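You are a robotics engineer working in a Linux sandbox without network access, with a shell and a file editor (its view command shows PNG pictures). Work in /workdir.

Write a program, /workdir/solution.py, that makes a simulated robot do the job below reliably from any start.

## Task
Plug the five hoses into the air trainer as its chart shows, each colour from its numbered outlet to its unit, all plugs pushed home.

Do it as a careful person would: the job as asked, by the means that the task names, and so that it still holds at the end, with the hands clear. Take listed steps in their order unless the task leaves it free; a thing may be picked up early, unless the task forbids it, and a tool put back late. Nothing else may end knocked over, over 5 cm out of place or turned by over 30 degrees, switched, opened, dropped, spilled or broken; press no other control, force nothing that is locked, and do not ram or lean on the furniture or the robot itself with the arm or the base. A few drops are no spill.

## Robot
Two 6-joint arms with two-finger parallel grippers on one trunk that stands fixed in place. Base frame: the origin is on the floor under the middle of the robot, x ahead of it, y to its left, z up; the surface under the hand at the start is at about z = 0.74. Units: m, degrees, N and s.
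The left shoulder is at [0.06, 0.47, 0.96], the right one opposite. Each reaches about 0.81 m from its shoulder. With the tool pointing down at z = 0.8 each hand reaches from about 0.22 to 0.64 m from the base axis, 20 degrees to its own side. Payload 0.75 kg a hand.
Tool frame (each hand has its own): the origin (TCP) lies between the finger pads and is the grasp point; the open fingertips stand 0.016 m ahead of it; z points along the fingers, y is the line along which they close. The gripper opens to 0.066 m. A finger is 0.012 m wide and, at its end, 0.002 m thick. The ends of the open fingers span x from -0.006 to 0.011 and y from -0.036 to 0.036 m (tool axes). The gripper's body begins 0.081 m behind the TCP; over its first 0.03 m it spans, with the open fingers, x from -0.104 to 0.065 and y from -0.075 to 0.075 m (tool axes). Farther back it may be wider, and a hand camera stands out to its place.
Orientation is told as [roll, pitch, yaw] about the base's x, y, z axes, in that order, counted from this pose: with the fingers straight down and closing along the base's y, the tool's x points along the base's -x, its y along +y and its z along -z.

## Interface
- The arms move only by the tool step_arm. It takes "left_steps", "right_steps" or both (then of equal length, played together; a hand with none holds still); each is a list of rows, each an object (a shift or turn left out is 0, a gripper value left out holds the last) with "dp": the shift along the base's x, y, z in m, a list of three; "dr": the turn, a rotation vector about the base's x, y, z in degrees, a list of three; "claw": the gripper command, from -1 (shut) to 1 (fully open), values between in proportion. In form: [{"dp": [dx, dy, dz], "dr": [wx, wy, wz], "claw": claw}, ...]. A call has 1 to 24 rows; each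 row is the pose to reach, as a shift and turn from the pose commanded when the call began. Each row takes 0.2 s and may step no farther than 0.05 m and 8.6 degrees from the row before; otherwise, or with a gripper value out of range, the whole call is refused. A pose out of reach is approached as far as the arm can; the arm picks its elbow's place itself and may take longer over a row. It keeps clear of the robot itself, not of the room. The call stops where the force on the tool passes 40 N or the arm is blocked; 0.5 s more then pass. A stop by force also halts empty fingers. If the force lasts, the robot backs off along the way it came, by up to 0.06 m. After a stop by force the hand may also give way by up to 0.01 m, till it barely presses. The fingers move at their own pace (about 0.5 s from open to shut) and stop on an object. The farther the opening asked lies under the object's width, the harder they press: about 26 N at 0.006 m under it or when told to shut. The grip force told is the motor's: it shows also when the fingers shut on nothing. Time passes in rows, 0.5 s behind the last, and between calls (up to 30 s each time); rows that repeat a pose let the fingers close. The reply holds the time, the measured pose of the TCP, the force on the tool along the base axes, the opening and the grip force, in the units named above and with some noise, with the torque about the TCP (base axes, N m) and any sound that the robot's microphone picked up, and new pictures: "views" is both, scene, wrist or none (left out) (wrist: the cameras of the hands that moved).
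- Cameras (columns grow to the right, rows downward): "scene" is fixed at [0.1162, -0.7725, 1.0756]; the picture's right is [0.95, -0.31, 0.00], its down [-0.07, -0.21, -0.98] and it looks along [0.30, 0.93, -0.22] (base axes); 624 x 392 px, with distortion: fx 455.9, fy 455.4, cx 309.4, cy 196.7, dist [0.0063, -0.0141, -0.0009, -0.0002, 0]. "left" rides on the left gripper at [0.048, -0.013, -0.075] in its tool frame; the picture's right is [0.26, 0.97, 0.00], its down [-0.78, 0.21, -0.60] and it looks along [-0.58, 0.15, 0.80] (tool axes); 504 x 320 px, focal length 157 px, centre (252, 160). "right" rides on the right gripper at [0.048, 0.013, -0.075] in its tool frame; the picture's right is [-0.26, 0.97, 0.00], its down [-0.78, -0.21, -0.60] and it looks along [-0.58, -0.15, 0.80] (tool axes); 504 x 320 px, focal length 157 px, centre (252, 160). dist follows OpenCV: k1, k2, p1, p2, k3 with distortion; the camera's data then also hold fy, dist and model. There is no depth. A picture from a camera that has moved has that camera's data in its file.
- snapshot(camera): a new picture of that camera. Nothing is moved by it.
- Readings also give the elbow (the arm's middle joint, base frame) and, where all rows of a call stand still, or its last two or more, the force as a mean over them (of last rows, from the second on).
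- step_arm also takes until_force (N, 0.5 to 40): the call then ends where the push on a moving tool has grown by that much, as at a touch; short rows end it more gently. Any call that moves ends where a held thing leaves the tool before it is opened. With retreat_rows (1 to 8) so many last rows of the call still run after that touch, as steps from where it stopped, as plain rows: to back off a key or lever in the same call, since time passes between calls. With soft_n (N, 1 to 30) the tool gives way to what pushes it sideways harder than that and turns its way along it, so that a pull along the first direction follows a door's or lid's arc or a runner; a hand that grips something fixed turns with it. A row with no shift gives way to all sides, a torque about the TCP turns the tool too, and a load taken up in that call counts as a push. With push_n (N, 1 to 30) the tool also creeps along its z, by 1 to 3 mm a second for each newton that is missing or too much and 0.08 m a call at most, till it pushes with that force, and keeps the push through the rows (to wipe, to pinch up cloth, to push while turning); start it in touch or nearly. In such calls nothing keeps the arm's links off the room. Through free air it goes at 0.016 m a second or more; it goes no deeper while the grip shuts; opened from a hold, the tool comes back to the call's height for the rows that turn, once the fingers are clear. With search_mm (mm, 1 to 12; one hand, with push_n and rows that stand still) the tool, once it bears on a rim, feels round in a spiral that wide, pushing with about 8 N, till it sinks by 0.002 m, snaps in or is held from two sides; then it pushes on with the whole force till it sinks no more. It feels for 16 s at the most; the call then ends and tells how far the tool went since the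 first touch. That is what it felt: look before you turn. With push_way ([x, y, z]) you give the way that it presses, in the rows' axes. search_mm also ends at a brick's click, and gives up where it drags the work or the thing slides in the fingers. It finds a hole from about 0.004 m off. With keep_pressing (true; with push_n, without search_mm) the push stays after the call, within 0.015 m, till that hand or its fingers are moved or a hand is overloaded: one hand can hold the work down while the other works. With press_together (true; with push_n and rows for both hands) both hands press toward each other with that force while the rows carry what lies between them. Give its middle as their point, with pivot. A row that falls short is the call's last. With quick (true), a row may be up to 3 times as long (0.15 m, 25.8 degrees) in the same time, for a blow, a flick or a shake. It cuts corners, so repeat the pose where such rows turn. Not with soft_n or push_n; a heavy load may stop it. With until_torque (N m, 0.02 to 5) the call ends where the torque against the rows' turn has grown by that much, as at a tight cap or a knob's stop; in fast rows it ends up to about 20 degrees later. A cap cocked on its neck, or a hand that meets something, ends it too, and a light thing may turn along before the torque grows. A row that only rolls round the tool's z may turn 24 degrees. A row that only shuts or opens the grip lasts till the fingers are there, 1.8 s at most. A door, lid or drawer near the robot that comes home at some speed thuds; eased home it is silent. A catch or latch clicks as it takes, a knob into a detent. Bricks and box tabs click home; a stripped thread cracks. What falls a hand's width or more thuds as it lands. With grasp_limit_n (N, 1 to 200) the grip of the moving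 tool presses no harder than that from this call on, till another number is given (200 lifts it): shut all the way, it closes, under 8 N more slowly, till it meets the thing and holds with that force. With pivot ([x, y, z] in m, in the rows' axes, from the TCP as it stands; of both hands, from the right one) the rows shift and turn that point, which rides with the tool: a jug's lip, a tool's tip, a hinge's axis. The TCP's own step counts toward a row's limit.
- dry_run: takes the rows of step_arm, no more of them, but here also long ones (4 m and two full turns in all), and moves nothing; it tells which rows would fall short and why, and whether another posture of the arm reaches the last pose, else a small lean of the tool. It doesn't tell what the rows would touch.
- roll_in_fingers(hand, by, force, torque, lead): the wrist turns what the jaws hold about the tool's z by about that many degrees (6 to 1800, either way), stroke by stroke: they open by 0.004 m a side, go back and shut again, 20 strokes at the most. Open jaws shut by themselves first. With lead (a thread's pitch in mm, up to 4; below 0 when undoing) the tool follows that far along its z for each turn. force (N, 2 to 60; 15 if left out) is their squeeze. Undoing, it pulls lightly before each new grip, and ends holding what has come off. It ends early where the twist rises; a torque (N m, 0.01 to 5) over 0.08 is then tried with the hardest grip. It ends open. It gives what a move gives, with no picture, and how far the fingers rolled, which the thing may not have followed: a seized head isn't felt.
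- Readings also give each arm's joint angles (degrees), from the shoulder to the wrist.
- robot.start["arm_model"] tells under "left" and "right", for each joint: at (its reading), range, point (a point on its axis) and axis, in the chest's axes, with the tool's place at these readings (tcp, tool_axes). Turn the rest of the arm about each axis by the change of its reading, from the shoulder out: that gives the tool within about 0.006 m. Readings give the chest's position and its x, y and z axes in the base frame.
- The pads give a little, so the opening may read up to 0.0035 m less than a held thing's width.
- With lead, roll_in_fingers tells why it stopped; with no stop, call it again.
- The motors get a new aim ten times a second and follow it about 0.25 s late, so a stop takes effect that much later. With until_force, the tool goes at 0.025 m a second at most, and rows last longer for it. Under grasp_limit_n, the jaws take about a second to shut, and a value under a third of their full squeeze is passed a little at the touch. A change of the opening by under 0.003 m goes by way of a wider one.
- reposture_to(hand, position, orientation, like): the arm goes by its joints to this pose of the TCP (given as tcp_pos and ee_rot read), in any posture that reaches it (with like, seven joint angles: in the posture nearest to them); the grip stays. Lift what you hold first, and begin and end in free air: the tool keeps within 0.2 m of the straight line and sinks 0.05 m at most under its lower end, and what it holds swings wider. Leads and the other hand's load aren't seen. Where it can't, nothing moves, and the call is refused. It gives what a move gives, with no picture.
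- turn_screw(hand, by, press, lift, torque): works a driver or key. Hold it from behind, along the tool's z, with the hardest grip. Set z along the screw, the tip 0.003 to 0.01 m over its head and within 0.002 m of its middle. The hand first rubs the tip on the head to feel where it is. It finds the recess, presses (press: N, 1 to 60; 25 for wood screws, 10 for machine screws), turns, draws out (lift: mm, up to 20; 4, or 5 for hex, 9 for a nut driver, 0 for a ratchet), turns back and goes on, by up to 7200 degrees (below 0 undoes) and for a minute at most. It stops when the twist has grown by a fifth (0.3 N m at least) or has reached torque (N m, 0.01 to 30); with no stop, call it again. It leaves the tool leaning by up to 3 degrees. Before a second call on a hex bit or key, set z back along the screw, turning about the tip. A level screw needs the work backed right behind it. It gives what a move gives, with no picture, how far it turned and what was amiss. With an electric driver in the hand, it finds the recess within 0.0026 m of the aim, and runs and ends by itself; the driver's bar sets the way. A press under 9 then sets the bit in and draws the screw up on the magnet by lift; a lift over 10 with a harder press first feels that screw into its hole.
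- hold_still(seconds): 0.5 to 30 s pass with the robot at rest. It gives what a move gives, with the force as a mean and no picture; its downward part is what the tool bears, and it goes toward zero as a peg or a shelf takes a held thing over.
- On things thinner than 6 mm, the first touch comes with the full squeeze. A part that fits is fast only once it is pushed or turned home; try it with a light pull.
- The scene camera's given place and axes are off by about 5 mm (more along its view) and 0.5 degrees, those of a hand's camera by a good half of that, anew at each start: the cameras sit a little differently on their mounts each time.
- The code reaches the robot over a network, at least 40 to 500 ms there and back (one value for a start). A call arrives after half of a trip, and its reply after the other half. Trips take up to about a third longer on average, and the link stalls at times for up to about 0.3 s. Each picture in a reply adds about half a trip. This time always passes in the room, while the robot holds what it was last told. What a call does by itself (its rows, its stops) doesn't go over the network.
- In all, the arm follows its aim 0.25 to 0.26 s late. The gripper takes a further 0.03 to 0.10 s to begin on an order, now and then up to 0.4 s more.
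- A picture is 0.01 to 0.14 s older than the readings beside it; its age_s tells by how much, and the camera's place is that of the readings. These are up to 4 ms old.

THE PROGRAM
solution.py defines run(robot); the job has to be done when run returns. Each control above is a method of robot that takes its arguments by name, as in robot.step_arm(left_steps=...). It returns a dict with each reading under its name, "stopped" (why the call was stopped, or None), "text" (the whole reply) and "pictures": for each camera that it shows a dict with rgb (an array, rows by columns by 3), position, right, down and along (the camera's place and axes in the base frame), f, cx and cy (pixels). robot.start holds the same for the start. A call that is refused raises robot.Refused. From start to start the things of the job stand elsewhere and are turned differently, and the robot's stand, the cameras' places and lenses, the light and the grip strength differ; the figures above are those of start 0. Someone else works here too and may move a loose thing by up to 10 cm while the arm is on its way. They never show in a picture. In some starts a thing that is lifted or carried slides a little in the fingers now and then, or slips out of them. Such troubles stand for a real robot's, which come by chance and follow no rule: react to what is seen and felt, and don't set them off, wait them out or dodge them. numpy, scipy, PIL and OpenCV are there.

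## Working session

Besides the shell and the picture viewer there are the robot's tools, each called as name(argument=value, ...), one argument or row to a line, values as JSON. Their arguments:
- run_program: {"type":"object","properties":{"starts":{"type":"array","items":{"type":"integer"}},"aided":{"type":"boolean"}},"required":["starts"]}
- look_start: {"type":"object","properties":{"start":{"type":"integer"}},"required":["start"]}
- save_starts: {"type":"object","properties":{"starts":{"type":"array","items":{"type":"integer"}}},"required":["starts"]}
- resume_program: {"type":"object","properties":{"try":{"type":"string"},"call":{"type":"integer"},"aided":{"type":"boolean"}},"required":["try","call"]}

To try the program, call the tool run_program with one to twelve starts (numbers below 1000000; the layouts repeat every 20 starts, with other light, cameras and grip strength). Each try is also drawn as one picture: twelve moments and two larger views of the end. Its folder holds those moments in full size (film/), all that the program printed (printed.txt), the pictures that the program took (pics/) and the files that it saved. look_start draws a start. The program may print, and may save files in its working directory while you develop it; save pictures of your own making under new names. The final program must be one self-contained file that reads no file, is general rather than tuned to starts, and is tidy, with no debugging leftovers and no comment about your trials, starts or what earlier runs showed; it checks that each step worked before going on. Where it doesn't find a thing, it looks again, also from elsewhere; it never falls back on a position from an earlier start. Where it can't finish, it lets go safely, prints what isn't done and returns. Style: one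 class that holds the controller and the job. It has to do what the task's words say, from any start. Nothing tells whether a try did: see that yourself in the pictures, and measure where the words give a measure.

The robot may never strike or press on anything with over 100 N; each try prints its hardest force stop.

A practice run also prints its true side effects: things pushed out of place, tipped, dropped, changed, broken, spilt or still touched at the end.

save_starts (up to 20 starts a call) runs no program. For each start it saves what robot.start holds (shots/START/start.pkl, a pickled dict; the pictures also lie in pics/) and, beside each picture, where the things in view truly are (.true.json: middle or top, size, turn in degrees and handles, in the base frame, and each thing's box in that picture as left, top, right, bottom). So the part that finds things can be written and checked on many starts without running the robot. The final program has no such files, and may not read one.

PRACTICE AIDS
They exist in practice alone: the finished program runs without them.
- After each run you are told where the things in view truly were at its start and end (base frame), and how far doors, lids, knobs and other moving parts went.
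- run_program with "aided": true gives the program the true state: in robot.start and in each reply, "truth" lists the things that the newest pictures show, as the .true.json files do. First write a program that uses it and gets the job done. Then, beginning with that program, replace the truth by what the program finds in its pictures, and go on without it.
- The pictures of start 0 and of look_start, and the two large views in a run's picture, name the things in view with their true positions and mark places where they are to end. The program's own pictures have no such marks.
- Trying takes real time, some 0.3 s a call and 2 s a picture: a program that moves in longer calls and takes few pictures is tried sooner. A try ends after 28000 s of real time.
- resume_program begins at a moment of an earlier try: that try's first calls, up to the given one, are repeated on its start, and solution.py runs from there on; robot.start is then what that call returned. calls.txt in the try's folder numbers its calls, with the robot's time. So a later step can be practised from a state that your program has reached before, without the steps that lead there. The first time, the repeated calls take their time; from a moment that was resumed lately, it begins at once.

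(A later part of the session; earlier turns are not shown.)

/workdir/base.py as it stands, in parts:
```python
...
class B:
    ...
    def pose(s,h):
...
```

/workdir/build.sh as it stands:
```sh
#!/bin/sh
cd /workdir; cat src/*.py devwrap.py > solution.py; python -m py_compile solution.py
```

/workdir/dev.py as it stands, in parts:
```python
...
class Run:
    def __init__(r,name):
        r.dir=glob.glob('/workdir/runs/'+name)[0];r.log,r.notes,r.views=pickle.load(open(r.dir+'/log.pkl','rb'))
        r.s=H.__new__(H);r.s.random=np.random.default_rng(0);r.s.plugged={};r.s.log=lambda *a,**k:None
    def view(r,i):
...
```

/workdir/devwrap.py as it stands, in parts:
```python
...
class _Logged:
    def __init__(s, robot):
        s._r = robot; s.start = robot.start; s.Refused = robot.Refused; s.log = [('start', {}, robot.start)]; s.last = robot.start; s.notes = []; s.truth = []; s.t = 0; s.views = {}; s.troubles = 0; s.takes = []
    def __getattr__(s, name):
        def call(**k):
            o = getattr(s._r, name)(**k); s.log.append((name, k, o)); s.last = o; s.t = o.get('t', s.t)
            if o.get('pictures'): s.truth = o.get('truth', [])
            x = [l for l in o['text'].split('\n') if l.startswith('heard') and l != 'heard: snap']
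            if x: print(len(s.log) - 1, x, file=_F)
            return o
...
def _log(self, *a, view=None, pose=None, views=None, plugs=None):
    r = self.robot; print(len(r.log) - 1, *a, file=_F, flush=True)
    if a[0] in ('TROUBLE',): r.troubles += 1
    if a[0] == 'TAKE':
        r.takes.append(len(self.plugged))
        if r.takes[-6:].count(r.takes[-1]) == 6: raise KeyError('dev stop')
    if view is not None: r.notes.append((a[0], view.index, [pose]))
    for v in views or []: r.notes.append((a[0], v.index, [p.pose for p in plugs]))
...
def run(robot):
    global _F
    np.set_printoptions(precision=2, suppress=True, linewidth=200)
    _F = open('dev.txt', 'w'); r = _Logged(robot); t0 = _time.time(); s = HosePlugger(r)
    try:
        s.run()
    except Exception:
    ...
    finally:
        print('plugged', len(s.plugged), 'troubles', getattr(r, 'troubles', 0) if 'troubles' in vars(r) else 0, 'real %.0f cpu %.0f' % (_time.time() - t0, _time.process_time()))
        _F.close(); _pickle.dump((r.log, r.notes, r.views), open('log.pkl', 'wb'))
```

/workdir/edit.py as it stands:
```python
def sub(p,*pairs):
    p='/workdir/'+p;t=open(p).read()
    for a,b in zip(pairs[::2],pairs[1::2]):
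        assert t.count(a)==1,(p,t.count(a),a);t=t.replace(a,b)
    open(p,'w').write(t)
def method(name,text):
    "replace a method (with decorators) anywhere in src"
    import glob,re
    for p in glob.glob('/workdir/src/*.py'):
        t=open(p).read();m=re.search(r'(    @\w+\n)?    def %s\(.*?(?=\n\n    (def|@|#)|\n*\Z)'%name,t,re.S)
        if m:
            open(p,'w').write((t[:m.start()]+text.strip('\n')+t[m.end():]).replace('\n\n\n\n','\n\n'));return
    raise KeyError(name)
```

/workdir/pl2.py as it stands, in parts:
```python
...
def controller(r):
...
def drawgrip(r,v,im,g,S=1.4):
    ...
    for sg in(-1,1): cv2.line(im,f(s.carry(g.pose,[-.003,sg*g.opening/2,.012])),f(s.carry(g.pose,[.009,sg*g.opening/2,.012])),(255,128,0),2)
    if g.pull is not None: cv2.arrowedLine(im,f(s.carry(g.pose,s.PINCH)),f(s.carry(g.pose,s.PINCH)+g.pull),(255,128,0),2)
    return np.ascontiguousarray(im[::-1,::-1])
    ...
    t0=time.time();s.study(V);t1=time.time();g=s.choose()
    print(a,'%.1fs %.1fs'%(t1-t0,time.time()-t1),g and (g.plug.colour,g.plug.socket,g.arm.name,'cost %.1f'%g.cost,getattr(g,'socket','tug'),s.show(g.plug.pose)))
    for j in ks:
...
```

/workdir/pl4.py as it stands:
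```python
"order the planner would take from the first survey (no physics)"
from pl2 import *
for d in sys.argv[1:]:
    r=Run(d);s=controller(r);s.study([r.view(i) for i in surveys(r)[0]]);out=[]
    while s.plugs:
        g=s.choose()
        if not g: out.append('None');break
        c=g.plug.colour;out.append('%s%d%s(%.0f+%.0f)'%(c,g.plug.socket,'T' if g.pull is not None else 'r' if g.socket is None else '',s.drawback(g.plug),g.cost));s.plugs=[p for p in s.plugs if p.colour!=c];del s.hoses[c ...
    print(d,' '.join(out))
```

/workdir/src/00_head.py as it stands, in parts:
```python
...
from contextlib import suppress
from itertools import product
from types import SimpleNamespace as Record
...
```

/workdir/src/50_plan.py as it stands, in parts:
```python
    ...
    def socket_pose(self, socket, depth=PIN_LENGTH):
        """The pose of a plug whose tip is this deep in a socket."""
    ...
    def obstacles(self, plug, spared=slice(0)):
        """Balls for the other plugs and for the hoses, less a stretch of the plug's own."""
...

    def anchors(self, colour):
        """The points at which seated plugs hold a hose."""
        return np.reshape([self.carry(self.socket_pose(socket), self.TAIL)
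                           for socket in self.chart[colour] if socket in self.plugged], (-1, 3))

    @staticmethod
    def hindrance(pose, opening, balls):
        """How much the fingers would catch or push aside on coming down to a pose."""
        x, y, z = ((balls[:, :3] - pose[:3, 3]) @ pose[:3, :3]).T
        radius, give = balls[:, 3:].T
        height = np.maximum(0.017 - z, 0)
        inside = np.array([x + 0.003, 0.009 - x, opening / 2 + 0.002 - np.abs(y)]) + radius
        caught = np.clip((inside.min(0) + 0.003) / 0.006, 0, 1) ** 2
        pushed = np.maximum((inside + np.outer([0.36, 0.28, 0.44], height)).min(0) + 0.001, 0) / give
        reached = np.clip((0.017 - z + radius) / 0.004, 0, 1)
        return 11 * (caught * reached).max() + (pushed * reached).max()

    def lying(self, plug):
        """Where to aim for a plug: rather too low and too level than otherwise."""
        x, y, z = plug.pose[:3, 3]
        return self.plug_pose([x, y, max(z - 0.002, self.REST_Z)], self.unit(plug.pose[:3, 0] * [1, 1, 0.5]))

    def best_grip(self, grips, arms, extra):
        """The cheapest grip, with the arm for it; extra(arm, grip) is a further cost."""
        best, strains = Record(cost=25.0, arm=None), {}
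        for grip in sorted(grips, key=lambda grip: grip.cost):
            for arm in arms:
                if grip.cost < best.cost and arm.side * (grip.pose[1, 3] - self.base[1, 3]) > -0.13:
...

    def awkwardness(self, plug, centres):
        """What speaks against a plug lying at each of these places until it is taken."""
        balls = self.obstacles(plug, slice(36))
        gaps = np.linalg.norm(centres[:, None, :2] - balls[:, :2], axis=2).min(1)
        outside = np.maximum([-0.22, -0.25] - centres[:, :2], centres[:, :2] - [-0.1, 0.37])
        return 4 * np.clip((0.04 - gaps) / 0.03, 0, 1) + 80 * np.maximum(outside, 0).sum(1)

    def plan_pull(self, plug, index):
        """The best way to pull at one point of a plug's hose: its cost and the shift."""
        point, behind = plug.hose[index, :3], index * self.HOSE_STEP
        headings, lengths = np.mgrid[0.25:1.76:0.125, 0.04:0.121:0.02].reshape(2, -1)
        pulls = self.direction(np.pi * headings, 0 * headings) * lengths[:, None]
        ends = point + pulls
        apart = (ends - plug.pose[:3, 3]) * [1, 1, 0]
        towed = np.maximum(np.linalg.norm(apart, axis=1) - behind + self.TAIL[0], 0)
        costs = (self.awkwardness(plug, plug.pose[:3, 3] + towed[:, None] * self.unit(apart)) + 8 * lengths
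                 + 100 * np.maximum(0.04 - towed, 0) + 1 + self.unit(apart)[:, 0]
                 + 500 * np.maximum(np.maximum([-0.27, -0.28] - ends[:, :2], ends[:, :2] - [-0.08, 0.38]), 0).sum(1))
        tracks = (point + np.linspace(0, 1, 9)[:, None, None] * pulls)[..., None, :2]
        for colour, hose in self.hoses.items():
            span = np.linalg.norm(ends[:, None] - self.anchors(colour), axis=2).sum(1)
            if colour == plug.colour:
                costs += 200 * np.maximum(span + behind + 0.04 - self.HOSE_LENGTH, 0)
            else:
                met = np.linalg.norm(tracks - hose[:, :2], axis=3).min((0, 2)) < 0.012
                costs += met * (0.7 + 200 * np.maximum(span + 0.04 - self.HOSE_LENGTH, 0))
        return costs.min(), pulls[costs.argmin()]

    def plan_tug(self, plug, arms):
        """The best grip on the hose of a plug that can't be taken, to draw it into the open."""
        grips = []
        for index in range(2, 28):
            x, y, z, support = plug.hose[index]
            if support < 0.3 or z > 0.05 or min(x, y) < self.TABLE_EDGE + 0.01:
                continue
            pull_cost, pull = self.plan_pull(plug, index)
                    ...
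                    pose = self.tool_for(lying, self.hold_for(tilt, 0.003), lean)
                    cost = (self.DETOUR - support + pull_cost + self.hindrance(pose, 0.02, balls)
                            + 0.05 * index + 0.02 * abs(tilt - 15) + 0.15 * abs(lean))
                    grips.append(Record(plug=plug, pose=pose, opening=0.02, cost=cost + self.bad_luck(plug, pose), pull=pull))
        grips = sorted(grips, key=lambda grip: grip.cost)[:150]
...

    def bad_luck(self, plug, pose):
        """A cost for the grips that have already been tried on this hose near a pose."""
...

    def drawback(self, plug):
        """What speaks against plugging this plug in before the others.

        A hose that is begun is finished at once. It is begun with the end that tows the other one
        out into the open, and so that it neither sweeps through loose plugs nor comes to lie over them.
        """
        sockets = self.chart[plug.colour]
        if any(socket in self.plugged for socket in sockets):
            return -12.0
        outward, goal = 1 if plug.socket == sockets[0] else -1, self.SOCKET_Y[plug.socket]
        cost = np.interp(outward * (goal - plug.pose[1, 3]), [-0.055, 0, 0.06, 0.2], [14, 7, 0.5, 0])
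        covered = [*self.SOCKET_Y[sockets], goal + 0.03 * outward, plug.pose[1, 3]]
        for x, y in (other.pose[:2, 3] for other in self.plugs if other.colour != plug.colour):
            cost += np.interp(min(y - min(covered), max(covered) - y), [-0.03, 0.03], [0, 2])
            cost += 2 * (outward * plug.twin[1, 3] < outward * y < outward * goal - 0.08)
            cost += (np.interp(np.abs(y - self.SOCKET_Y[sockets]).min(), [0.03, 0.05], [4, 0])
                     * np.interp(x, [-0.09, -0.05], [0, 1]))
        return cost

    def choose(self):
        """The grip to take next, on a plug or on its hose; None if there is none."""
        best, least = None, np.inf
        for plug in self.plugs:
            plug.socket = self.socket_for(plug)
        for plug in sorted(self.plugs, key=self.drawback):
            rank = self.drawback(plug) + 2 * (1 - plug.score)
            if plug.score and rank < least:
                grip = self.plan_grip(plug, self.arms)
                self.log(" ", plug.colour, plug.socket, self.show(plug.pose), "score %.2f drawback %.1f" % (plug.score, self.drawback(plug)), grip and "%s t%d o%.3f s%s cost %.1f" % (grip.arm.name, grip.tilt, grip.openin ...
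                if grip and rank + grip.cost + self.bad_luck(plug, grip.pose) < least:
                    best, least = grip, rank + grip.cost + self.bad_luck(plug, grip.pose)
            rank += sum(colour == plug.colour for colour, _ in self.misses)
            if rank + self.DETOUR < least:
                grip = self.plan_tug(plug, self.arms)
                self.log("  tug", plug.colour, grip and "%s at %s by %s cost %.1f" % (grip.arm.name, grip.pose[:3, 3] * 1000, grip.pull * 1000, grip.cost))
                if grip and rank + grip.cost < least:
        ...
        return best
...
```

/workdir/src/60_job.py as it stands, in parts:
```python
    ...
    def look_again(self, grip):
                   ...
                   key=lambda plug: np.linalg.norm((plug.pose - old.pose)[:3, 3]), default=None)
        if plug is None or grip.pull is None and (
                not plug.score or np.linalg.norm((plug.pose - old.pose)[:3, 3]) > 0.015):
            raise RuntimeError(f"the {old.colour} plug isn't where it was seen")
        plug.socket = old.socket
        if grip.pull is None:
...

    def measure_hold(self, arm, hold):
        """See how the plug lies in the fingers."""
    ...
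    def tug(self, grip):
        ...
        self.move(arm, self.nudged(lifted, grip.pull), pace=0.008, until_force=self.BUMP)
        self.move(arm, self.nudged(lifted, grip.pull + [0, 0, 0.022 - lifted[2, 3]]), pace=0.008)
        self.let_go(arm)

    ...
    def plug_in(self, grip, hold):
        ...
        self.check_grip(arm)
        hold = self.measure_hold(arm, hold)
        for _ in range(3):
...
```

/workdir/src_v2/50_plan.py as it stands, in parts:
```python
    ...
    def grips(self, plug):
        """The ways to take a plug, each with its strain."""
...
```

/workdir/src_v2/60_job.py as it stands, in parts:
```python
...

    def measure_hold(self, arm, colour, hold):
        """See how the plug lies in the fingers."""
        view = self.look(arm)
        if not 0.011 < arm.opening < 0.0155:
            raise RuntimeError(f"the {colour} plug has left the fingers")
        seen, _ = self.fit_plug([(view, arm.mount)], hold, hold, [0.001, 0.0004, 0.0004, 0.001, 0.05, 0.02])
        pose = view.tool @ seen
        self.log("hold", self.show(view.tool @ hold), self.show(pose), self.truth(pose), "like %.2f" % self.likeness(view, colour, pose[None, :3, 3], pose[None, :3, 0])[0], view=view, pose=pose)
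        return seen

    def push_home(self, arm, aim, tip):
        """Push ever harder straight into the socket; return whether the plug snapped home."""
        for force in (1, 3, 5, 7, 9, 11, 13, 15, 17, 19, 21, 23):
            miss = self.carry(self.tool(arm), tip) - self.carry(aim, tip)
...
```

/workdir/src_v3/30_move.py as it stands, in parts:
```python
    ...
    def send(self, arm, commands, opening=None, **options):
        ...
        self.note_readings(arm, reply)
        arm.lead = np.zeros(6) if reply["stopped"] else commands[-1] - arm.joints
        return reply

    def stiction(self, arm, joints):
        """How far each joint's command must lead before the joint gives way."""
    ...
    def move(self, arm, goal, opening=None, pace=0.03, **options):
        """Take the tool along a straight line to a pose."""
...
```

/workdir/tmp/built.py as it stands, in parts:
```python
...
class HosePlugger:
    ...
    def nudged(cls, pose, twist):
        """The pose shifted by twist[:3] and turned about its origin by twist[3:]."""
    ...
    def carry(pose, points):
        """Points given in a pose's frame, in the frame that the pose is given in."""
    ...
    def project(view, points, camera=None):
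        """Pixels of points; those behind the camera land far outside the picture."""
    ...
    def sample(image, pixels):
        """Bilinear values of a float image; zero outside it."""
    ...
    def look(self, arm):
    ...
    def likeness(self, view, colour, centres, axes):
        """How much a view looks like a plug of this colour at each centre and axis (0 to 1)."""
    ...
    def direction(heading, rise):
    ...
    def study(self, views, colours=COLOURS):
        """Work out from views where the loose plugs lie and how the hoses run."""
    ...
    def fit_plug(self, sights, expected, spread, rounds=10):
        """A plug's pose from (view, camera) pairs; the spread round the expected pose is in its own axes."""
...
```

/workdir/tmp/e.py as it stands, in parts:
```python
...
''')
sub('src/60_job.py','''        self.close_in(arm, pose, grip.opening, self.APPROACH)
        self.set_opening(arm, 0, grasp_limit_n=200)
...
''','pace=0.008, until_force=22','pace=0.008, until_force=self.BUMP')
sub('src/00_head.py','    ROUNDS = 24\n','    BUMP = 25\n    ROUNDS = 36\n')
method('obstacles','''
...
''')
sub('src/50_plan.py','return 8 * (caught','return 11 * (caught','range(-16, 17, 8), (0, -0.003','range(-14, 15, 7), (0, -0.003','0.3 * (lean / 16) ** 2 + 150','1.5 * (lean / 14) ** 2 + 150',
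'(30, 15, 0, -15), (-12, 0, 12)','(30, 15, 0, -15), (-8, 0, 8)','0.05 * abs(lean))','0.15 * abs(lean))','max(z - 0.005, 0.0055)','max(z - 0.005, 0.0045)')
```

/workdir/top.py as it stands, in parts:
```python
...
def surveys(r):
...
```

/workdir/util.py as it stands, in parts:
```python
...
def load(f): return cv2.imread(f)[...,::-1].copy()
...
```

View /workdir/tmp/m.png

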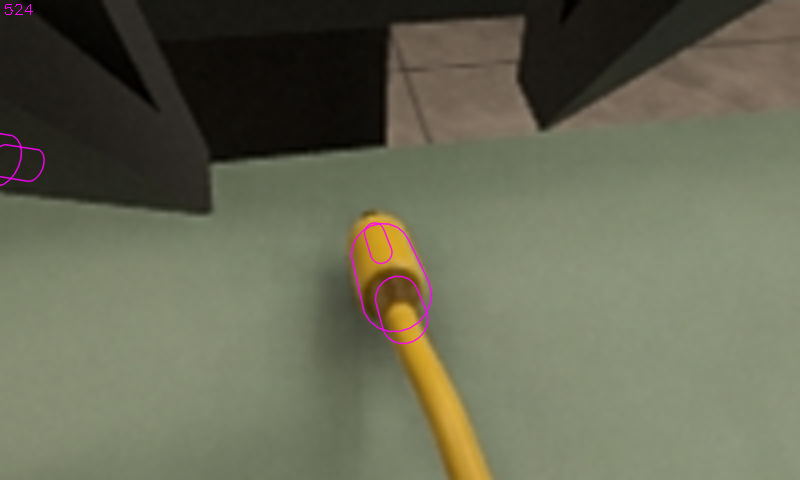

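```bash
cd /workdir && rm -rf src_v4 && cp -r src src_v4 && cat > t1.py <<'E'
from edit import *
sub('devwrap.py',"s.log = [('start', {}, robot.start)];","s.log = [0]; s.out = open('calls.pkl', 'wb'); _pickle.dump(('start', {}, robot.start), s.out);",
 "s.log.append((name, k, o));","s.log.append(0); _pickle.dump((name, k, o), s.out);",
 "_pickle.dump((r.log, r.notes, r.views), open('log.pkl', 'wb'))","r.out.close(); _pickle.dump((None, r.notes, r.views), open('log.pkl', 'wb'))",
 "r.takes[-6:].count(r.takes[-1]) == 6","r.takes[-9:].count(r.takes[-1]) == 9",
 "'real %.0f cpu %.0f' % (_time.time() - t0, _time.process_time())","'real %.0f cpu %.0f mem %d' % (_time.time() - t0, _time.process_time(), __import__('resource').getrusage(0).ru_maxrss / 1024)")
sub('dev.py',"        r.s=H.__new__(H)","""        if r.log is None:
            r.log=[];f=open(r.dir+'/calls.pkl','rb')
            while f.peek(1): r.log.append(pickle.load(f))
        r.s=H.__new__(H)""")
sub('src/30_move.py',"""        arm.lead = np.zeros(6) if reply["stopped"] else commands[-1] - arm.joints
""","""        arm.lead = np.zeros(6) if reply["stopped"] else commands[-1] - arm.joints
        if "heard: pop" in reply["text"]:
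            self.unchecked.update(self.plugged)
""")
method('measure_hold','''
    def measure_hold(self, arm, colour, hold):
        """See how the plug lies in the fingers, where its hose may have tipped it up."""
        view = self.look(arm)
        holds = np.array([self.nudged(hold, np.radians([0, 0, 0, 0, -rise, 0])) for rise in range(0, 91, 5)])
        poses = view.tool @ holds
        alike = self.likeness(view, colour, poses[:, :3, 3], poses[:, :3, 0])
        if alike.max() > 0.42:
            hold = holds[alike.argmax()]
        seen = self.fit_plug([(view, arm.mount)], hold, [0.001, 0.0004, 0.0004, 0.001, 0.07, 0.02])
        self.log("hold", arm.opening, self.show(view.tool @ hold), self.show(view.tool @ seen), self.truth(view.tool @ seen), view=view, pose=view.tool @ seen)
        return seen
''')
sub('src/60_job.py',"self.measure_hold(arm, hold)","self.measure_hold(arm, grip.plug.colour, hold)",
"""        if plug is None or grip.pull is None and (
                not plug.score or np.linalg.norm((plug.pose - old.pose)[:3, 3]) > 0.015):
            raise RuntimeError(f"the {old.colour} plug isn't where it was seen")
""","""        if grip.pull is None and not (plug and plug.score and np.linalg.norm((plug.pose - old.pose)[:3, 3]) < 0.015):
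            body = self.project(view, self.carry(old.pose, np.outer([0, 0.004, 0.008], [1, 0, 0])))
            plug = old if old.score > 0.5 and self.sample(view.shows[old.colour], body).min() > 0.5 else None
        if plug is None:
            raise RuntimeError(f"the {old.colour} plug isn't where it was seen")
""",
"""        self.move(arm, self.nudged(lifted, grip.pull + [0, 0, 0.022 - lifted[2, 3]]), pace=0.008)
""","""        self.move(arm, self.nudged(lifted, grip.pull + [0, 0, 0.022 - lifted[2, 3], 0, 0, 0]), pace=0.008)
""")
method('anchors','''
    def anchors(self, colour):
        """The points at which seated plugs hold a hose."""
        return np.reshape([self.carry(self.socket_pose(socket), self.TAIL)
                           for socket in self.chart[colour] if socket in self.plugged], (-1, 3))

    def loops(self):
        """The hoses that are plugged in at both ends."""
        return [hose for colour, hose in self.hoses.items() if len(self.anchors(colour)) == 2]

    @staticmethod
    def inside(loop, points):
        """How far points lie, seen from above, within a loop that stands out from the trainer."""
        outline = np.vstack([loop[:, :2], loop[[-1, 0], :2] + [1, 0]]).astype(np.float32)
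        return np.array([cv2.pointPolygonTest(outline, point, True) for point in points[:, :2].tolist()])

    def snag(self, plug):
        """The last point at which a plug's hose runs under a loop that it would also have to go over; else 0."""
        way = np.linspace(self.socket_pose(plug.socket)[:3, 3], self.carry(plug.pose, [0.006, 0, 0]), 40)
        chain, last = np.vstack([way + [0, 0, 1], way[-1], plug.hose[:, :3]]), 0
        for loop in self.loops():
            crossings = np.flatnonzero(np.diff(self.inside(loop, chain) > 0))
            nearest = np.linalg.norm(chain[crossings, None, :2] - loop[:, :2], axis=2).argmin(1)
            under = chain[crossings, 2] < np.minimum(loop[nearest, 2], 0.025)
            last = np.max(crossings[under & (np.cumsum(~under) > 0)] - len(way) + 1, initial=last)
        return last
''')
method('awkwardness','''
    def awkwardness(self, plug, centres):
        """What speaks against a plug lying at each of these places until it is taken."""
        balls = self.obstacles(plug, slice(36))
        gaps = np.linalg.norm(centres[:, None, :2] - balls[:, :2], axis=2).min(1)
        outside = np.maximum([-0.22, -0.25] - centres[:, :2], centres[:, :2] - [-0.12, 0.37])
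        return (4 * np.clip((0.04 - gaps) / 0.03, 0, 1) + 80 * np.maximum(outside, 0).sum(1)
                + 6 * sum(self.inside(loop, centres) > 0 for loop in self.loops()))
''')
method('plan_pull','''
    def plan_pull(self, plug, index):
        """The best way to pull at one point of a plug's hose: its cost, and the shift and turn.

        A hose whose other end is seated springs back from a straight pull, so it is swung aside.
        """
        point, centre, behind = plug.hose[index, :3], plug.pose[:3, 3], index * self.HOSE_STEP
        headings, lengths, turns = np.mgrid[0.375:1.63:0.125, 0.04:0.131:0.03, -1:1.1:0.5].reshape(3, -1)
        pulls = np.c_[self.direction(np.pi * headings, 0 * headings) * lengths[:, None], np.outer(turns, [0, 0, 1])]
        ends, swings = point + pulls[:, :3], Rotation.from_rotvec(pulls[:, 3:] * (1 - 3 * behind))
        centres = centre + (ends + swings.apply(centre - point) - centre) * (1 - 1.5 * behind)
        costs = (self.awkwardness(plug, centres) + 8 * lengths + 0.3 * np.abs(turns)
                 + 500 * np.maximum(np.maximum([-0.27, -0.28] - ends[:, :2], ends[:, :2] - [-0.08, 0.38]), 0).sum(1))
        side = 0
        for y in self.anchors(plug.colour)[:, 1]:
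            side = np.sign(self.SOCKET_Y[plug.socket] - y)
            costs += 20 * (np.maximum(0.14 - side * (centres[:, 1] - y), 0) + np.maximum(centres[:, 0] + 0.17, 0))
        costs += 1.5 * (1 - swings.apply(plug.pose[:3, 0]) @ self.direction(1.4 * side, 0))
        tracks = (point + np.linspace(0, 1, 9)[:, None, None] * pulls[:, :3])[..., None, :2]
        for colour, hose in self.hoses.items():
            span = np.linalg.norm(ends[:, None] - self.anchors(colour), axis=2).sum(1)
            if colour == plug.colour:
                costs += 200 * np.maximum(span + behind + 0.04 - self.HOSE_LENGTH, 0)
            else:
                met = np.linalg.norm(tracks - hose[:, :2], axis=3).min((0, 2)) < 0.012
                costs += met * (0.7 + 200 * np.maximum(span + 0.04 - self.HOSE_LENGTH, 0))
        return costs.min(), pulls[costs.argmin()]
''')
sub('src/50_plan.py',"""        grips = []
        for index in range(2, 28):""","""        grips = []
        for index in range(2 + plug.snag, 28):""",
"""                    grips.append(Record(plug=plug, pose=pose, opening=0.02, cost=cost + self.bad_luck(plug, pose), pull=pull))""",
"""                    grips.append(Record(plug=plug, pose=pose, opening=0.02, cost=cost, pull=pull))""",
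"+ 0.05 * index + 0.02 * abs(tilt - 15) + 0.15 * abs(lean))","+ 0.05 * index + 0.02 * abs(tilt - 15) + 0.15 * abs(lean) + self.bad_luck(plug, pose))")
sub('src/50_plan.py',"range(2 + plug.snag, 28)","range(2 + self.snag(plug), 28)")
method('drawback','''
    def drawback(self, plug):
        """What speaks against plugging this plug in before the others.

        A hose that is begun is finished at once. It is begun with the end that its bend leans to,
        drawn outwards, which leaves the other end in the open. The hoses are taken from right to left,
        so that none sweeps through loose plugs or comes to hang over them.
        """
        sockets = self.chart[plug.colour]
        if any(socket in self.plugged for socket in sockets):
            return -12.0
        outward, goal = 1 if plug.socket == sockets[0] else -1, self.SOCKET_Y[plug.socket]
        bend = plug.hose[len(plug.hose) // 2, :3]
        leans = outward * sum((bend - end[:3, 3]) @ end[:3, 1] for end in (plug.pose, plug.twin)) > 0
        landing = np.array([[-0.125 if leans else -0.045, goal - 0.115 * outward]])
        others = np.reshape([other.pose[:2, 3] for other in self.plugs if other.colour != plug.colour], (-1, 2))
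        left, right = self.SOCKET_Y[sockets]
        hanging = np.array([[-0.05, left], [-0.14, (left + right) / 2], [-0.14, right + 0.03], [-0.05, right]])
        return (4 * (not leans) + np.interp(outward * (goal - plug.pose[1, 3]), [-0.06, 0, 0.06], [9, 2, 0])
                + 5 * any(self.inside(loop, landing)[0] > 0 for loop in self.loops())
                + np.interp(self.inside(hanging, others), [-0.02, 0], [0, 2]).sum()
                + 1.5 * np.sum(others[:, 1] < (plug.pose + plug.twin)[1, 3] / 2))
''')
sub('src/50_plan.py',"""                if grip and rank + grip.cost + self.bad_luck(plug, grip.pose) < least:
                    best, least = grip, rank + grip.cost + self.bad_luck(plug, grip.pose)
""","""                cost = grip and rank + grip.cost + self.bad_luck(plug, grip.pose) + 9 * bool(self.snag(plug))
                if grip and cost < least:
                    best, least = grip, cost
""",'''"score %.2f drawback %.1f" % (plug.score, self.drawback(plug))''','''"score %.2f drawback %.1f snag %d" % (plug.score, self.drawback(plug), self.snag(plug))''',
"grip.pull * 1000, grip.cost","grip.pull[[0, 1, 5]] * [1000, 1000, 57], grip.cost")
sub('pl2.py',"+g.pull)","+g.pull[:3])","s.show(g.plug.pose)))","s.show(g.plug.pose),g.pull is not None and g.pull[[0,1,5]]))")
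sub('pl4.py',"del s.hoses[c];","l,q=s.SOCKET_Y[s.chart[c]];K=np.array([[-.034,l],[-.055,l-.005],[-.14,.45*l+.55*q],[-.14,q+.03],[-.06,q],[-.034,q]]);u=np.linspace(0,5,46);s.hoses[c]=np.c_[np.interp(u,range(6),K[:,0]),np.interp(u,range(6),K[:,1]),np.interp(u,range(6),[.048,.046,.025,.025,.046,.048]),np.ones(46)];")
E
python t1.py && ./build.sh && cat par.sh; (python pl4.py 020_start1 020_start4 020_start8 020_start10 020_start11 020_start15 020_start16 020_start17 020_start18 020_start19 > tmp/a.txt 2>&1 & python pl4.py 019_start2 019_start5 019_start6 019_start7 019_start9 019_start12 019_start13 019_start14 017_start0 017_start3 > tmp/b.txt 2>&1; wait); cat tmp/a.txt tmp/b.txt
```

```text
python $1 017_start0 017_start1 017_start8 017_start3 > tmp/a.txt 2>&1 & sleep 2; python $1 017_start10 017_start11 017_start19 017_start4 > tmp/b.txt 2>&1; wait; cat tmp/a.txt tmp/b.txt | head -70
020_start1 black7(4+0) yellow8(0+1) blue6(0+0) green3(0+0) red5(5+1)
020_start4 black9(2+0) yellow8(0+0) blue6(0+0) green3(0+0) red5(5+0)
020_start8 black9(0+0) yellow8(0+5) blue6(0+0) red5(3+0) green3(0+1)
020_start10 black9(1+0) yellow4(0+0) blue6(0+0) green3(0+1) red5(5+2)
020_start11 black9(1+3) yellow8(0+0) blue6(0+0) green0T(0+5) red5(5+0)
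020_start15 black9(2+1) yellow8(0+0) blue6(0+0) green3(0+0) red5(5+0)
020_start16 black9(1+0) yellow8(0+0) blue6(1+1) green3(0+1) red5(5+0)
020_start17 black9(3+0) green3(6+0) blue6(5+0) red5(8+1) yellow4(9+13)
020_start18 black9(0+0) yellow8T(0+5) blue6(0+0) green3(3+0) red5T(5+5)
020_start19 yellow8(3+0) blue6(3+1) green3(3+1) black7(4+1) red5(5+0)
019_start2 black9(1+2) yellow8(0+1) blue6(0+0) green3(0+0) red5(5+0)
019_start5 yellow8(3+0) blue6(3+0) green3(3+0) black7(4+1) red5(5+0)
019_start6 black9(1+1) yellow8(0+0) blue6(0+1) green3(0+1) red5r(5+4)
019_start7 black9(2+1) blue6(4+0) green3(5+1) yellow4T(0+7) red5T(5+4)
019_start9 black9(3+0) yellow8(0+2) blue6(1+0) green3(0+0) red5(5+0)
019_start12 black9(1+1) yellow8(0+0) blue6(0+0) green3(1+0) red5(5+1)
019_start13 black9(2+0) yellow8(1+1) blue6(1+2) green3(2+2) red5(5+3)
019_start14 black9(0+1) yellow8(0+0) blue6(0+0) green3(2+0) red5(5+2)
017_start0 black9(2+0) yellow8(2+0) blue2(1+0) green0(4+0) red5(5+0)
017_start3 yellow8(3+1) blue6(3+0) green3(3+0) black7(4+1) red5r(5+4)
```

```bash
cd /workdir && cat > t1.py <<'E'
from edit import *
method('drawback','''
    def landing(self, plug):
        """Where a loose hose's other end comes to lie if this one is plugged in first.

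        It stays in the open if the hose's bend leans to this end, and else slides up to the trainer.
        """
        outward = 1 if plug.socket == self.chart[plug.colour][0] else -1
        bend = plug.hose[len(plug.hose) // 2, :3]
        lean = outward * sum((bend - end[:3, 3]) @ end[:3, 1] for end in (plug.pose, plug.twin))
        return np.array([[-0.125 if lean > 0 else -0.045, self.SOCKET_Y[plug.socket] - 0.115 * outward]])

    def harm(self, colour, plug):
        """How much the hose of one colour would sweep over a loose plug or come to hang in its way."""
        left, right = self.SOCKET_Y[self.chart[colour]]
        loop = np.array([[-0.06, left], [-0.14, (left + right) / 2], [-0.14, right + 0.03], [-0.06, right]])
        (x, y), landing = plug.pose[:2, 3], self.landing(plug)
        start = min(other.pose[1, 3] for other in self.plugs if other.colour == colour)
        return (np.interp(self.inside(loop, np.array([[x, y]]))[0], [-0.02, 0.005], [0, 4])
                + np.interp(min(abs(y - left), abs(y - right)), [0.02, 0.04], [4, 0]) * (x > -0.075)
                + 5 * (landing[0, 0] < -0.1 and self.inside(loop, landing)[0] > 0.01)
                + 3 * (right + 0.06 < y < start) + 0.5 * (y < start))

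    def drawbacks(self):
        """For each loose plug, what speaks against plugging it in before the others.

        A hose that is begun is finished at once. Otherwise the order of the hoses that does the least harm
        is followed, each hose being begun with the end that leaves the other one in the open.
        """
        colours = sorted({plug.colour for plug in self.plugs})
        harms = {(first, later): sum(self.harm(first, plug) for plug in self.plugs if plug.colour == later)
                 for first, later in permutations(colours, 2)}
        orders = {order: sum(map(harms.get, combinations(order, 2))) for order in permutations(colours)}
        for plug in self.plugs:
            landing, goal = self.landing(plug), self.SOCKET_Y[plug.socket]
            spread = np.sign(goal - landing[0, 1]) * (goal - plug.pose[1, 3])
            yield -12.0 if len(self.anchors(plug.colour)) else (
                min(harm for order, harm in orders.items() if order[0] == plug.colour) - min(orders.values())
                + 4 * (landing[0, 0] > -0.1) + np.interp(spread, [-0.06, 0, 0.06], [9, 2, 0])
                + 5 * any(self.inside(loop, landing)[0] > 0.01 for loop in self.loops()))
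''')
sub('src/50_plan.py',"""        for plug in sorted(self.plugs, key=self.drawback):
            rank = self.drawback(plug) + 2 * (1 - plug.score)
""","""        for drawback, plug in sorted(zip(self.drawbacks(), self.plugs), key=lambda pair: pair[0]):
            rank = drawback + 2 * (1 - plug.score)
""","(plug.score, self.drawback(plug), self.snag(plug))","(plug.score, drawback, self.snag(plug))")
sub('src/00_head.py',"from itertools import product","from itertools import combinations, permutations, product")
sub('pl4.py',"s.drawback(g.plug)","[d for d,p in zip(s.drawbacks(),s.plugs) if p is g.plug][0]")
E
python t1.py && ./build.sh; cat > ord.sh <<'E'
(python pl4.py 020_start1 020_start4 020_start8 020_start10 020_start11 020_start15 020_start16 020_start17 020_start18 020_start19 > tmp/a.txt 2>&1 & sleep 2; python pl4.py 019_start2 019_start5 019_start6 019_start7 019_start9 019_start12 019_start13 019_start14 017_start0 017_start3 > tmp/b.txt 2>&1; wait); cat tmp/a.txt tmp/b.txt | cut -c10-
E
sh ord.sh
```

```text
1 blue6(2+0) green3(2+0) yellow8(1+1) black7(4+0) red5(5+1)
4 yellow8(1+0) green3(1+0) blue6(1+0) black9(2+0) red5(5+0)
8 black9(0+0) yellow4(5+0) blue6(0+0) red5(0+0) green3(0+1)
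10 black9(1+0) yellow4(0+0) blue6(0+0) green3(0+1) red5(5+2)
11 black9(1+3) yellow8(0+0) blue6(0+0) green0T(0+5) red5(5+0)
15 yellow8(1+0) blue6(1+0) green3(1+0) black9(2+1) red5(5+0)
16 black9(1+0) yellow8(0+0) green3(0+0) blue6(0+1) red5(5+0)
17 black9(1+0) green3(1+0) blue6(10+0) red5(10+1) yellow4(4+13)
18 black9(0+0) blue6(5+0) red5(1+0) green3(1+0) yellow8T(0+5)
19 yellow8(1+0) blue6(1+1) green3(1+1) black9(1+2) red5(5+0)
2 blue6(1+0) yellow8(0+0) green3(1+0) black9(1+2) red5(5+0)
5 yellow8(1+0) blue6(1+0) green3(1+0) black9(1+2) red5(5+0)
6 blue6(1+0) black9(1+1) yellow8(0+0) green3(0+1) red5r(5+4)
7 blue6(1+0) black9(2+1) red5T(1+4) green3(1+1) yellow4T(0+7)
9 yellow8(0+0) green3(1+0) blue6(1+0) black9(1+0) red5(5+0)
12 yellow8(1+0) blue6(1+0) green3(1+0) black9(1+1) red5(5+1)
13 yellow8(0+1) green3(1+0) black9(2+0) blue6(0+2) red5(5+3)
14 black9(0+1) yellow8(0+0) green3(0+0) blue6(0+0) red5(5+2)
0 blue2(1+0) black9(2+0) yellow8(0+0) green0(4+0) red5(5+0)
3 yellow8(1+1) blue6(1+0) green3(1+0) black7(4+1) red5r(5+4)
```

```bash
cd /workdir && V=1 python pl2.py 020 1:367:0 1:430:0 1:485:0 18:502:0 18:635:0 17:648:0 4:352:0 10:459:0 2>&1 | cut -c1-170
```

```text
     yellow 8 (-27 -43 8 h-30) score 0.63 drawback -12.0 snag 0 None
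     tug yellow left at [-103.48  -33.78   16.19] by [-120.1   -49.75  -57.  ] cost 11.2
1:367:0 5.4s 0.3s ('yellow', 8, 'left', 'cost 11.2', 'tug', '(-27 -43 8 h-30)', array([-0.12, -0.05, -1.  ]))
     yellow 8 (-39 -8 9 h12) score 0.64 drawback -12.0 snag 5 right t40 o0.021 s8 cost 5.6
     tug yellow left at [-171.3   -67.02   16.67] by [-26.79  64.67  57.  ] cost 18.2
1:430:0 5.2s 0.2s ('yellow', 8, 'right', 'cost 5.6', 8, '(-39 -8 9 h12)', False)
     yellow 8 (-24 -142 12 h-77) score 0.73 drawback -12.0 snag 0 None
     tug yellow right at [-52.48 -79.87  29.04] by [-130.     0.   -28.5] cost 7.4
1:485:0 5.0s 0.4s ('yellow', 8, 'right', 'cost 7.4', 'tug', '(-24 -142 12 h-77)', array([-0.13,  0.  , -0.5 ]))
     doubt red (-66 231 8 h9) 0.54 fit 0.59 free 0.61 [-0.1   0.22  0.01  0.66]
     red 5 (-66 231 8 h9) score 0.54 drawback 0.0 snag 4 left t20 o0.025 s5 cost 1.8
     tug red left at [-182.81  190.54   16.67] by [-15.31  36.96  57.  ] cost 5.1
18:502:0 3.1s 0.4s ('red', 5, 'left', 'cost 5.1', 'tug', '(-66 231 8 h9)', array([-0.02,  0.04,  1.  ]))
     doubt red (-24 31 9 h-9) 0.47 fit 0.55 free 0.56 [-0.06  0.04  0.01  0.47]
     red 1 (-24 31 9 h-9) score 0.47 drawback -12.0 snag 17 left t33 o0.030 s1 cost 22.7
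     tug red right at [-179.08    4.07   32.17] by [-70.   0.  57.] cost 23.4
18:635:0 2.5s 0.2s ('red', 1, 'right', 'cost 23.4', 'tug', '(-24 31 9 h-9)', array([-0.07,  0.  ,  1.  ]))
     doubt black (-86 -118 10 h44) 0.38 fit 0.39 free 0.40 [-0.11 -0.14  0.01  0.43]
     black 7 (-86 -118 10 h44) score 0.38 drawback -12.0 snag 0 right t10 o0.025 s7 cost 3.2
17:648:0 2.4s 0.1s ('black', 7, 'right', 'cost 3.2', 7, '(-86 -118 10 h44)', False)
     doubt blue (-104 -56 35 h60) 0.20 fit 0.33 free 0.43 [-0.08 -0.04  0.02  0.21]
     tug blue right at [-167.32 -101.87   40.85] by [-38.27  92.39  57.  ] cost 6.0
4:352:0 5.5s 0.4s ('blue', 2, 'right', 'cost 6.0', 'tug', '(-63 -24 20 h47)', array([-0.04,  0.09,  1.  ]))
     doubt red (-173 233 10 h31) 0.43 fit 0.38 free 0.31 [-0.29 -0.17  0.01  0.3 ]
     doubt green (-33 193 8 h-36) 0.47 fit 0.28 free 0.29 [-0.06  0.21  0.01  0.32]
     green 3 (-33 193 8 h-36) score 0.47 drawback -12.0 snag 0 left t33 o0.030 s3 cost 8.2
     tug green left at [-119.2   216.2    17.35] by [-92.39 -38.27 -57.  ] cost 5.9
10:459:0 4.0s 0.5s ('green', 3, 'left', 'cost 5.9', 'tug', '(-33 193 8 h-36)', array([-0.09, -0.04, -1.  ]))
```

View /workdir/tmp/m.png

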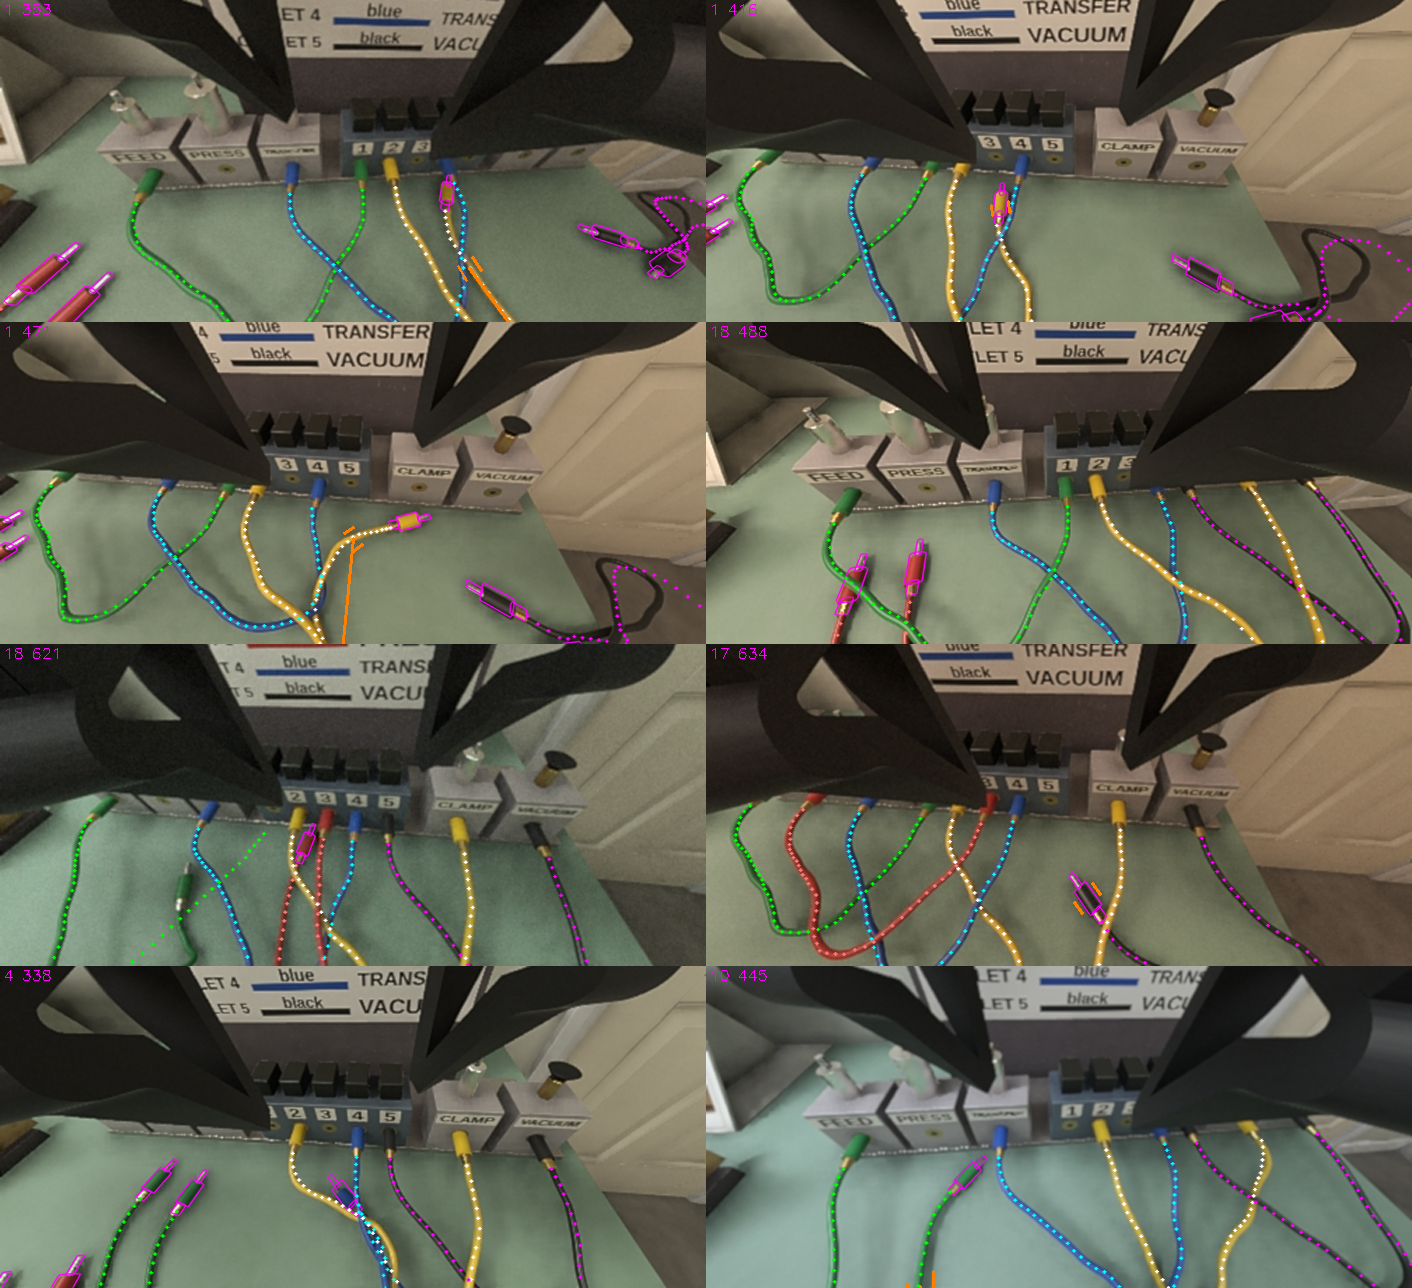

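```bash
cd /workdir && cat > t1.py <<'E'
from edit import *
sub('src/50_plan.py',"""            costs += 20 * (np.maximum(0.14 - side * (centres[:, 1] - y), 0) + np.maximum(centres[:, 0] + 0.17, 0))
""","""            costs += 20 * np.maximum(0.14 - side * (centres[:, 1] - y), 0)
""","+ 8 * lengths + 0.3 * np.abs(turns)\n","+ 8 * lengths + 0.3 * np.abs(turns) + 20 * np.maximum(centres[:, 0] + 0.17, 0)\n",
"range(2 + self.snag(plug), 28)","range(2, 28)","        grips = []\n        for index","        grips, snag = [], self.snag(plug)\n        for index",
"self.hindrance(pose, 0.02, balls)\n","self.hindrance(pose, 0.02, balls) + 6 * (index < snag + 2)\n")
method('landing','''
    def landing(self, plug):
        """Where a loose hose's other end comes to lie if this one is plugged in first, and how bad that is.

        It stays in the open if the hose's bend leans to this end, and this end is drawn outwards;
        else it slides up to the trainer.
        """
        outward, goal = 1 if plug.socket == self.chart[plug.colour][0] else -1, self.SOCKET_Y[plug.socket]
        bend, spread = plug.hose[len(plug.hose) // 2, :3], outward * (goal - plug.pose[1, 3])
        leans = outward * sum((bend - end[:3, 3]) @ end[:3, 1] for end in (plug.pose, plug.twin)) > 0
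        x = max(0.55 * plug.pose[0, 3] - 0.4 * spread - 0.03, -0.15) if leans else -0.045
        return np.array([[x, goal - 0.115 * outward]]), 4 * (not leans) + np.interp(spread, [-0.06, 0, 0.06], [9, 2, 0])
''')
sub('src/50_plan.py',"(x, y), landing = plug.pose[:2, 3], self.landing(plug)","(x, y), (landing, cost) = plug.pose[:2, 3], self.landing(plug)",
"+ 5 * (landing[0, 0] < -0.1 and self.inside(loop, landing)[0] > 0.01)","+ max(4 - cost, 0) * (self.inside(loop, landing)[0] > 0)",
"+ 0.5 * (y < start))","+ (y < start))",
"""            landing, goal = self.landing(plug), self.SOCKET_Y[plug.socket]
            spread = np.sign(goal - landing[0, 1]) * (goal - plug.pose[1, 3])
""","""            landing, cost = self.landing(plug)
""","""                + 4 * (landing[0, 0] > -0.1) + np.interp(spread, [-0.06, 0, 0.06], [9, 2, 0])
                + 5 * any(self.inside(loop, landing)[0] > 0.01 for""","""                + cost + 4 * any(self.inside(loop, landing)[0] > 0 for""")
E
python t1.py && ./build.sh; sh ord.sh; cat > t2.py <<'E'
from pl2 import *
np.set_printoptions(precision=3,suppress=True)
r=Run('020_start1');s=controller(r);I=[x for x in surveys(r) if x[-1]<=430][-1];s.plugged=r.views[I[0]]['plugged'];s.study([r.view(i) for i in I]);s.choose();p=[p for p in s.plugs if p.colour=='yellow'][0]
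for i in range(4,20,2): print(i,p.hose[i],*s.plan_pull(p,i))
E
python t2.py; V=1 python pl4.py 020_start17 | cut -c1-150 | grep -v doubt | head -12
```

```text
1 yellow8(2+1) blue6(2+0) green3(2+0) red5(2+1) black7(4+0)
4 black9(2+0) yellow8(0+0) green3(0+0) blue6(0+0) red5(0+0)
8 black9(0+0) yellow8(0+5) blue6(0+0) red5(0+0) green3(0+1)
10 black9(1+0) yellow4(0+0) blue6(0+0) green3(0+1) red5(0+2)
11 black9(1+3) yellow8(0+0) blue6(0+0) green0T(0+6) red5(0+0)
15 black9(2+1) yellow8(0+0) blue6(0+0) green3(0+0) red5(0+0)
16 black9(1+0) yellow8(0+0) blue6(0+1) green3(0+1) red5(0+0)
17 black9(1+0) green3(2+0) blue6(11+0) red5(6+1) yellow4(8+13)
18 black9(0+0) yellow8T(0+6) blue6(0+0) green3(0+0) red5T(0+6)
19 black9(1+2) yellow8(0+0) blue6(0+1) green3(0+1) red5(0+0)
2 blue6(2+0) black9(1+2) yellow8(0+1) green3(0+0) red5(0+0)
5 black9(1+2) yellow8(0+0) blue6(0+0) green3(0+0) red5(0+0)
6 black9(1+1) yellow8(0+0) blue6(0+1) green3(0+1) red5r(0+4)
7 blue6(2+0) black9(2+1) green3(3+1) red5T(2+5) yellow4T(0+7)
9 yellow8(0+0) green3(2+0) blue6(2+0) red5(2+0) black7(4+0)
12 black9(1+1) yellow8(0+0) blue6(0+0) green3(0+0) red5(0+1)
13 yellow8(0+1) green3(2+0) blue6(2+2) black7(4+0) red5(0+3)
14 black9(0+1) yellow8(0+0) green3(0+0) blue6(0+0) red5(0+2)
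0 black9(2+0) blue2(0+0) yellow8(0+0) green0(4+0) red5(0+0)
3 blue6(5+0) green3(4+0) yellow8(4+1) black7(4+1) red5r(0+4)
4 [-0.088 -0.028  0.004  0.245] 11.3140156282164 [-0.   -0.04  0.   -0.   -0.   -1.  ]
6 [-0.099 -0.038  0.003  0.247] 2.1581929720840924 [-0.12 -0.05  0.   -0.   -0.   -1.  ]
8 [-0.109 -0.049  0.003  0.215] 2.3746127154814474 [-0.12 -0.05  0.   -0.   -0.   -1.  ]
10 [-0.121 -0.057  0.005  0.207] 3.466929015957211 [-0.1  0.   0.  -0.  -0.  -1. ]
12 [-0.134 -0.063  0.007  0.15 ] 6.126191635289844 [-0.065 -0.027  0.    -0.    -0.    -1.   ]
14 [-0.149 -0.066  0.006  0.167] 8.507201079241336 [-0.037 -0.015  0.    -0.    -0.    -1.   ]
16 [-0.164 -0.068  0.004  0.273] 11.594545976972475 [-0.037  0.015  0.    -0.    -0.    -1.   ]
18 [-0.177 -0.063  0.003  0.444] 15.511818285581214 [-0.015  0.037  0.    -0.    -0.    -1.   ]
     black 9 (-59 -210 9 h1) score 0.81 drawback 1.3 snag 0 right t33 o0.030 s9 cost 0.3
     yellow 8 (-44 -73 8 h16) score 0.63 drawback 0.0 snag 31 right t40 o0.030 s8 cost 14.3
     tug yellow None
     green 3 (-67 132 8 h5) score 0.80 drawback 2.0 snag 0 left t26 o0.030 s3 cost 0.0
     yellow 8 (-44 -73 8 h16) score 0.63 drawback 0.0 snag 31 right t40 o0.030 s8 cost 14.3
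     tug yellow None
     yellow 4 (-58 -21 7 h17) score 0.72 drawback 8.1 snag 0 left t26 o0.030 s4 cost 11.6
     tug yellow right at [-58.9016 -78.9743  16.1051] by [-92.388  -38.2683  28.5   ] cost 22.2
     blue 6 (-114 30 8 h0) score 0.81 drawback 10.6 snag 0 left t26 o0.030 s6 cost 0.0
     yellow 8 (-44 -73 8 h16) score 0.63 drawback 0.0 snag 31 right t40 o0.030 s8 cost 14.3
     tug yellow None
     red 5 (-108 292 8 h-18) score 0.93 drawback 5.8 snag 0 left t10 o0.030 s5 cost 1.3
```

```bash
cd /workdir && cat > t1.py <<'E'
from edit import *
sub('src/50_plan.py',"if support < 0.3 or","if support < 0.15 or")
E
python t1.py && ./build.sh; sh ord.sh | grep -E "T|7\(|4\("; V=1 python pl4.py 020_start1 019_start9 017_start3 | cut -c1-150 | grep -E "black|start" | head -22
```

```text
1 yellow8(2+1) blue6(2+0) green3(2+0) red5(2+1) black7(4+0)
10 black9(1+0) yellow4(0+0) blue6(0+0) green3(0+1) red5(0+2)
11 black9(1+3) yellow8(0+0) blue6(0+0) green0T(0+6) red5(0+0)
17 black9(1+0) green3(2+0) blue6(11+0) red5(6+1) yellow4(8+13)
18 black9(0+0) yellow8T(0+6) blue6(0+0) green3(0+0) red5T(0+6)
7 blue6(2+0) black9(2+1) green3(3+1) red5T(2+5) yellow4T(0+7)
9 yellow8(0+0) green3(2+0) blue6(2+0) red5(2+0) black7(4+0)
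13 yellow8(0+1) green3(2+0) blue6(2+2) black7(4+0) red5(0+3)
3 blue6(5+0) green3(4+0) yellow8(4+1) black7(4+1) red5r(0+4)
     black 7 (-90 -218 9 h61) score 0.66 drawback 4.0 snag 0 right t20 o0.030 s7 cost 0.2
020_start1 yellow8(2+1) blue6(2+0) green3(2+0) red5(2+1) black7(4+0)
     black 7 (-150 -139 9 h-12) score 0.81 drawback 4.0 snag 0 right t26 o0.030 s7 cost 0.2
019_start9 yellow8(0+0) green3(2+0) blue6(2+0) red5(2+0) black7(4+0)
     black 9 (-102 -222 9 h22) score 0.65 drawback 1.7 snag 0 right t26 o0.030 s9 cost 3.8
     black 7 (-119 -170 10 h22) score 0.67 drawback 4.0 snag 0 right t10 o0.030 s7 cost 1.2
     black 9 (-102 -222 9 h22) score 0.65 drawback 1.7 snag 0 right t26 o0.030 s9 cost 3.8
     black 7 (-119 -170 10 h22) score 0.67 drawback 4.0 snag 0 right t10 o0.030 s7 cost 1.2
     black 9 (-102 -222 9 h22) score 0.65 drawback 1.7 snag 0 right t26 o0.030 s9 cost 3.8
     black 7 (-119 -170 10 h22) score 0.67 drawback 4.0 snag 0 right t10 o0.030 s7 cost 1.2
     black 7 (-119 -170 10 h22) score 0.67 drawback 4.0 snag 0 right t10 o0.030 s7 cost 1.2
017_start3 blue6(5+0) green3(4+0) yellow8(4+1) black7(4+1) red5r(0+4)
```

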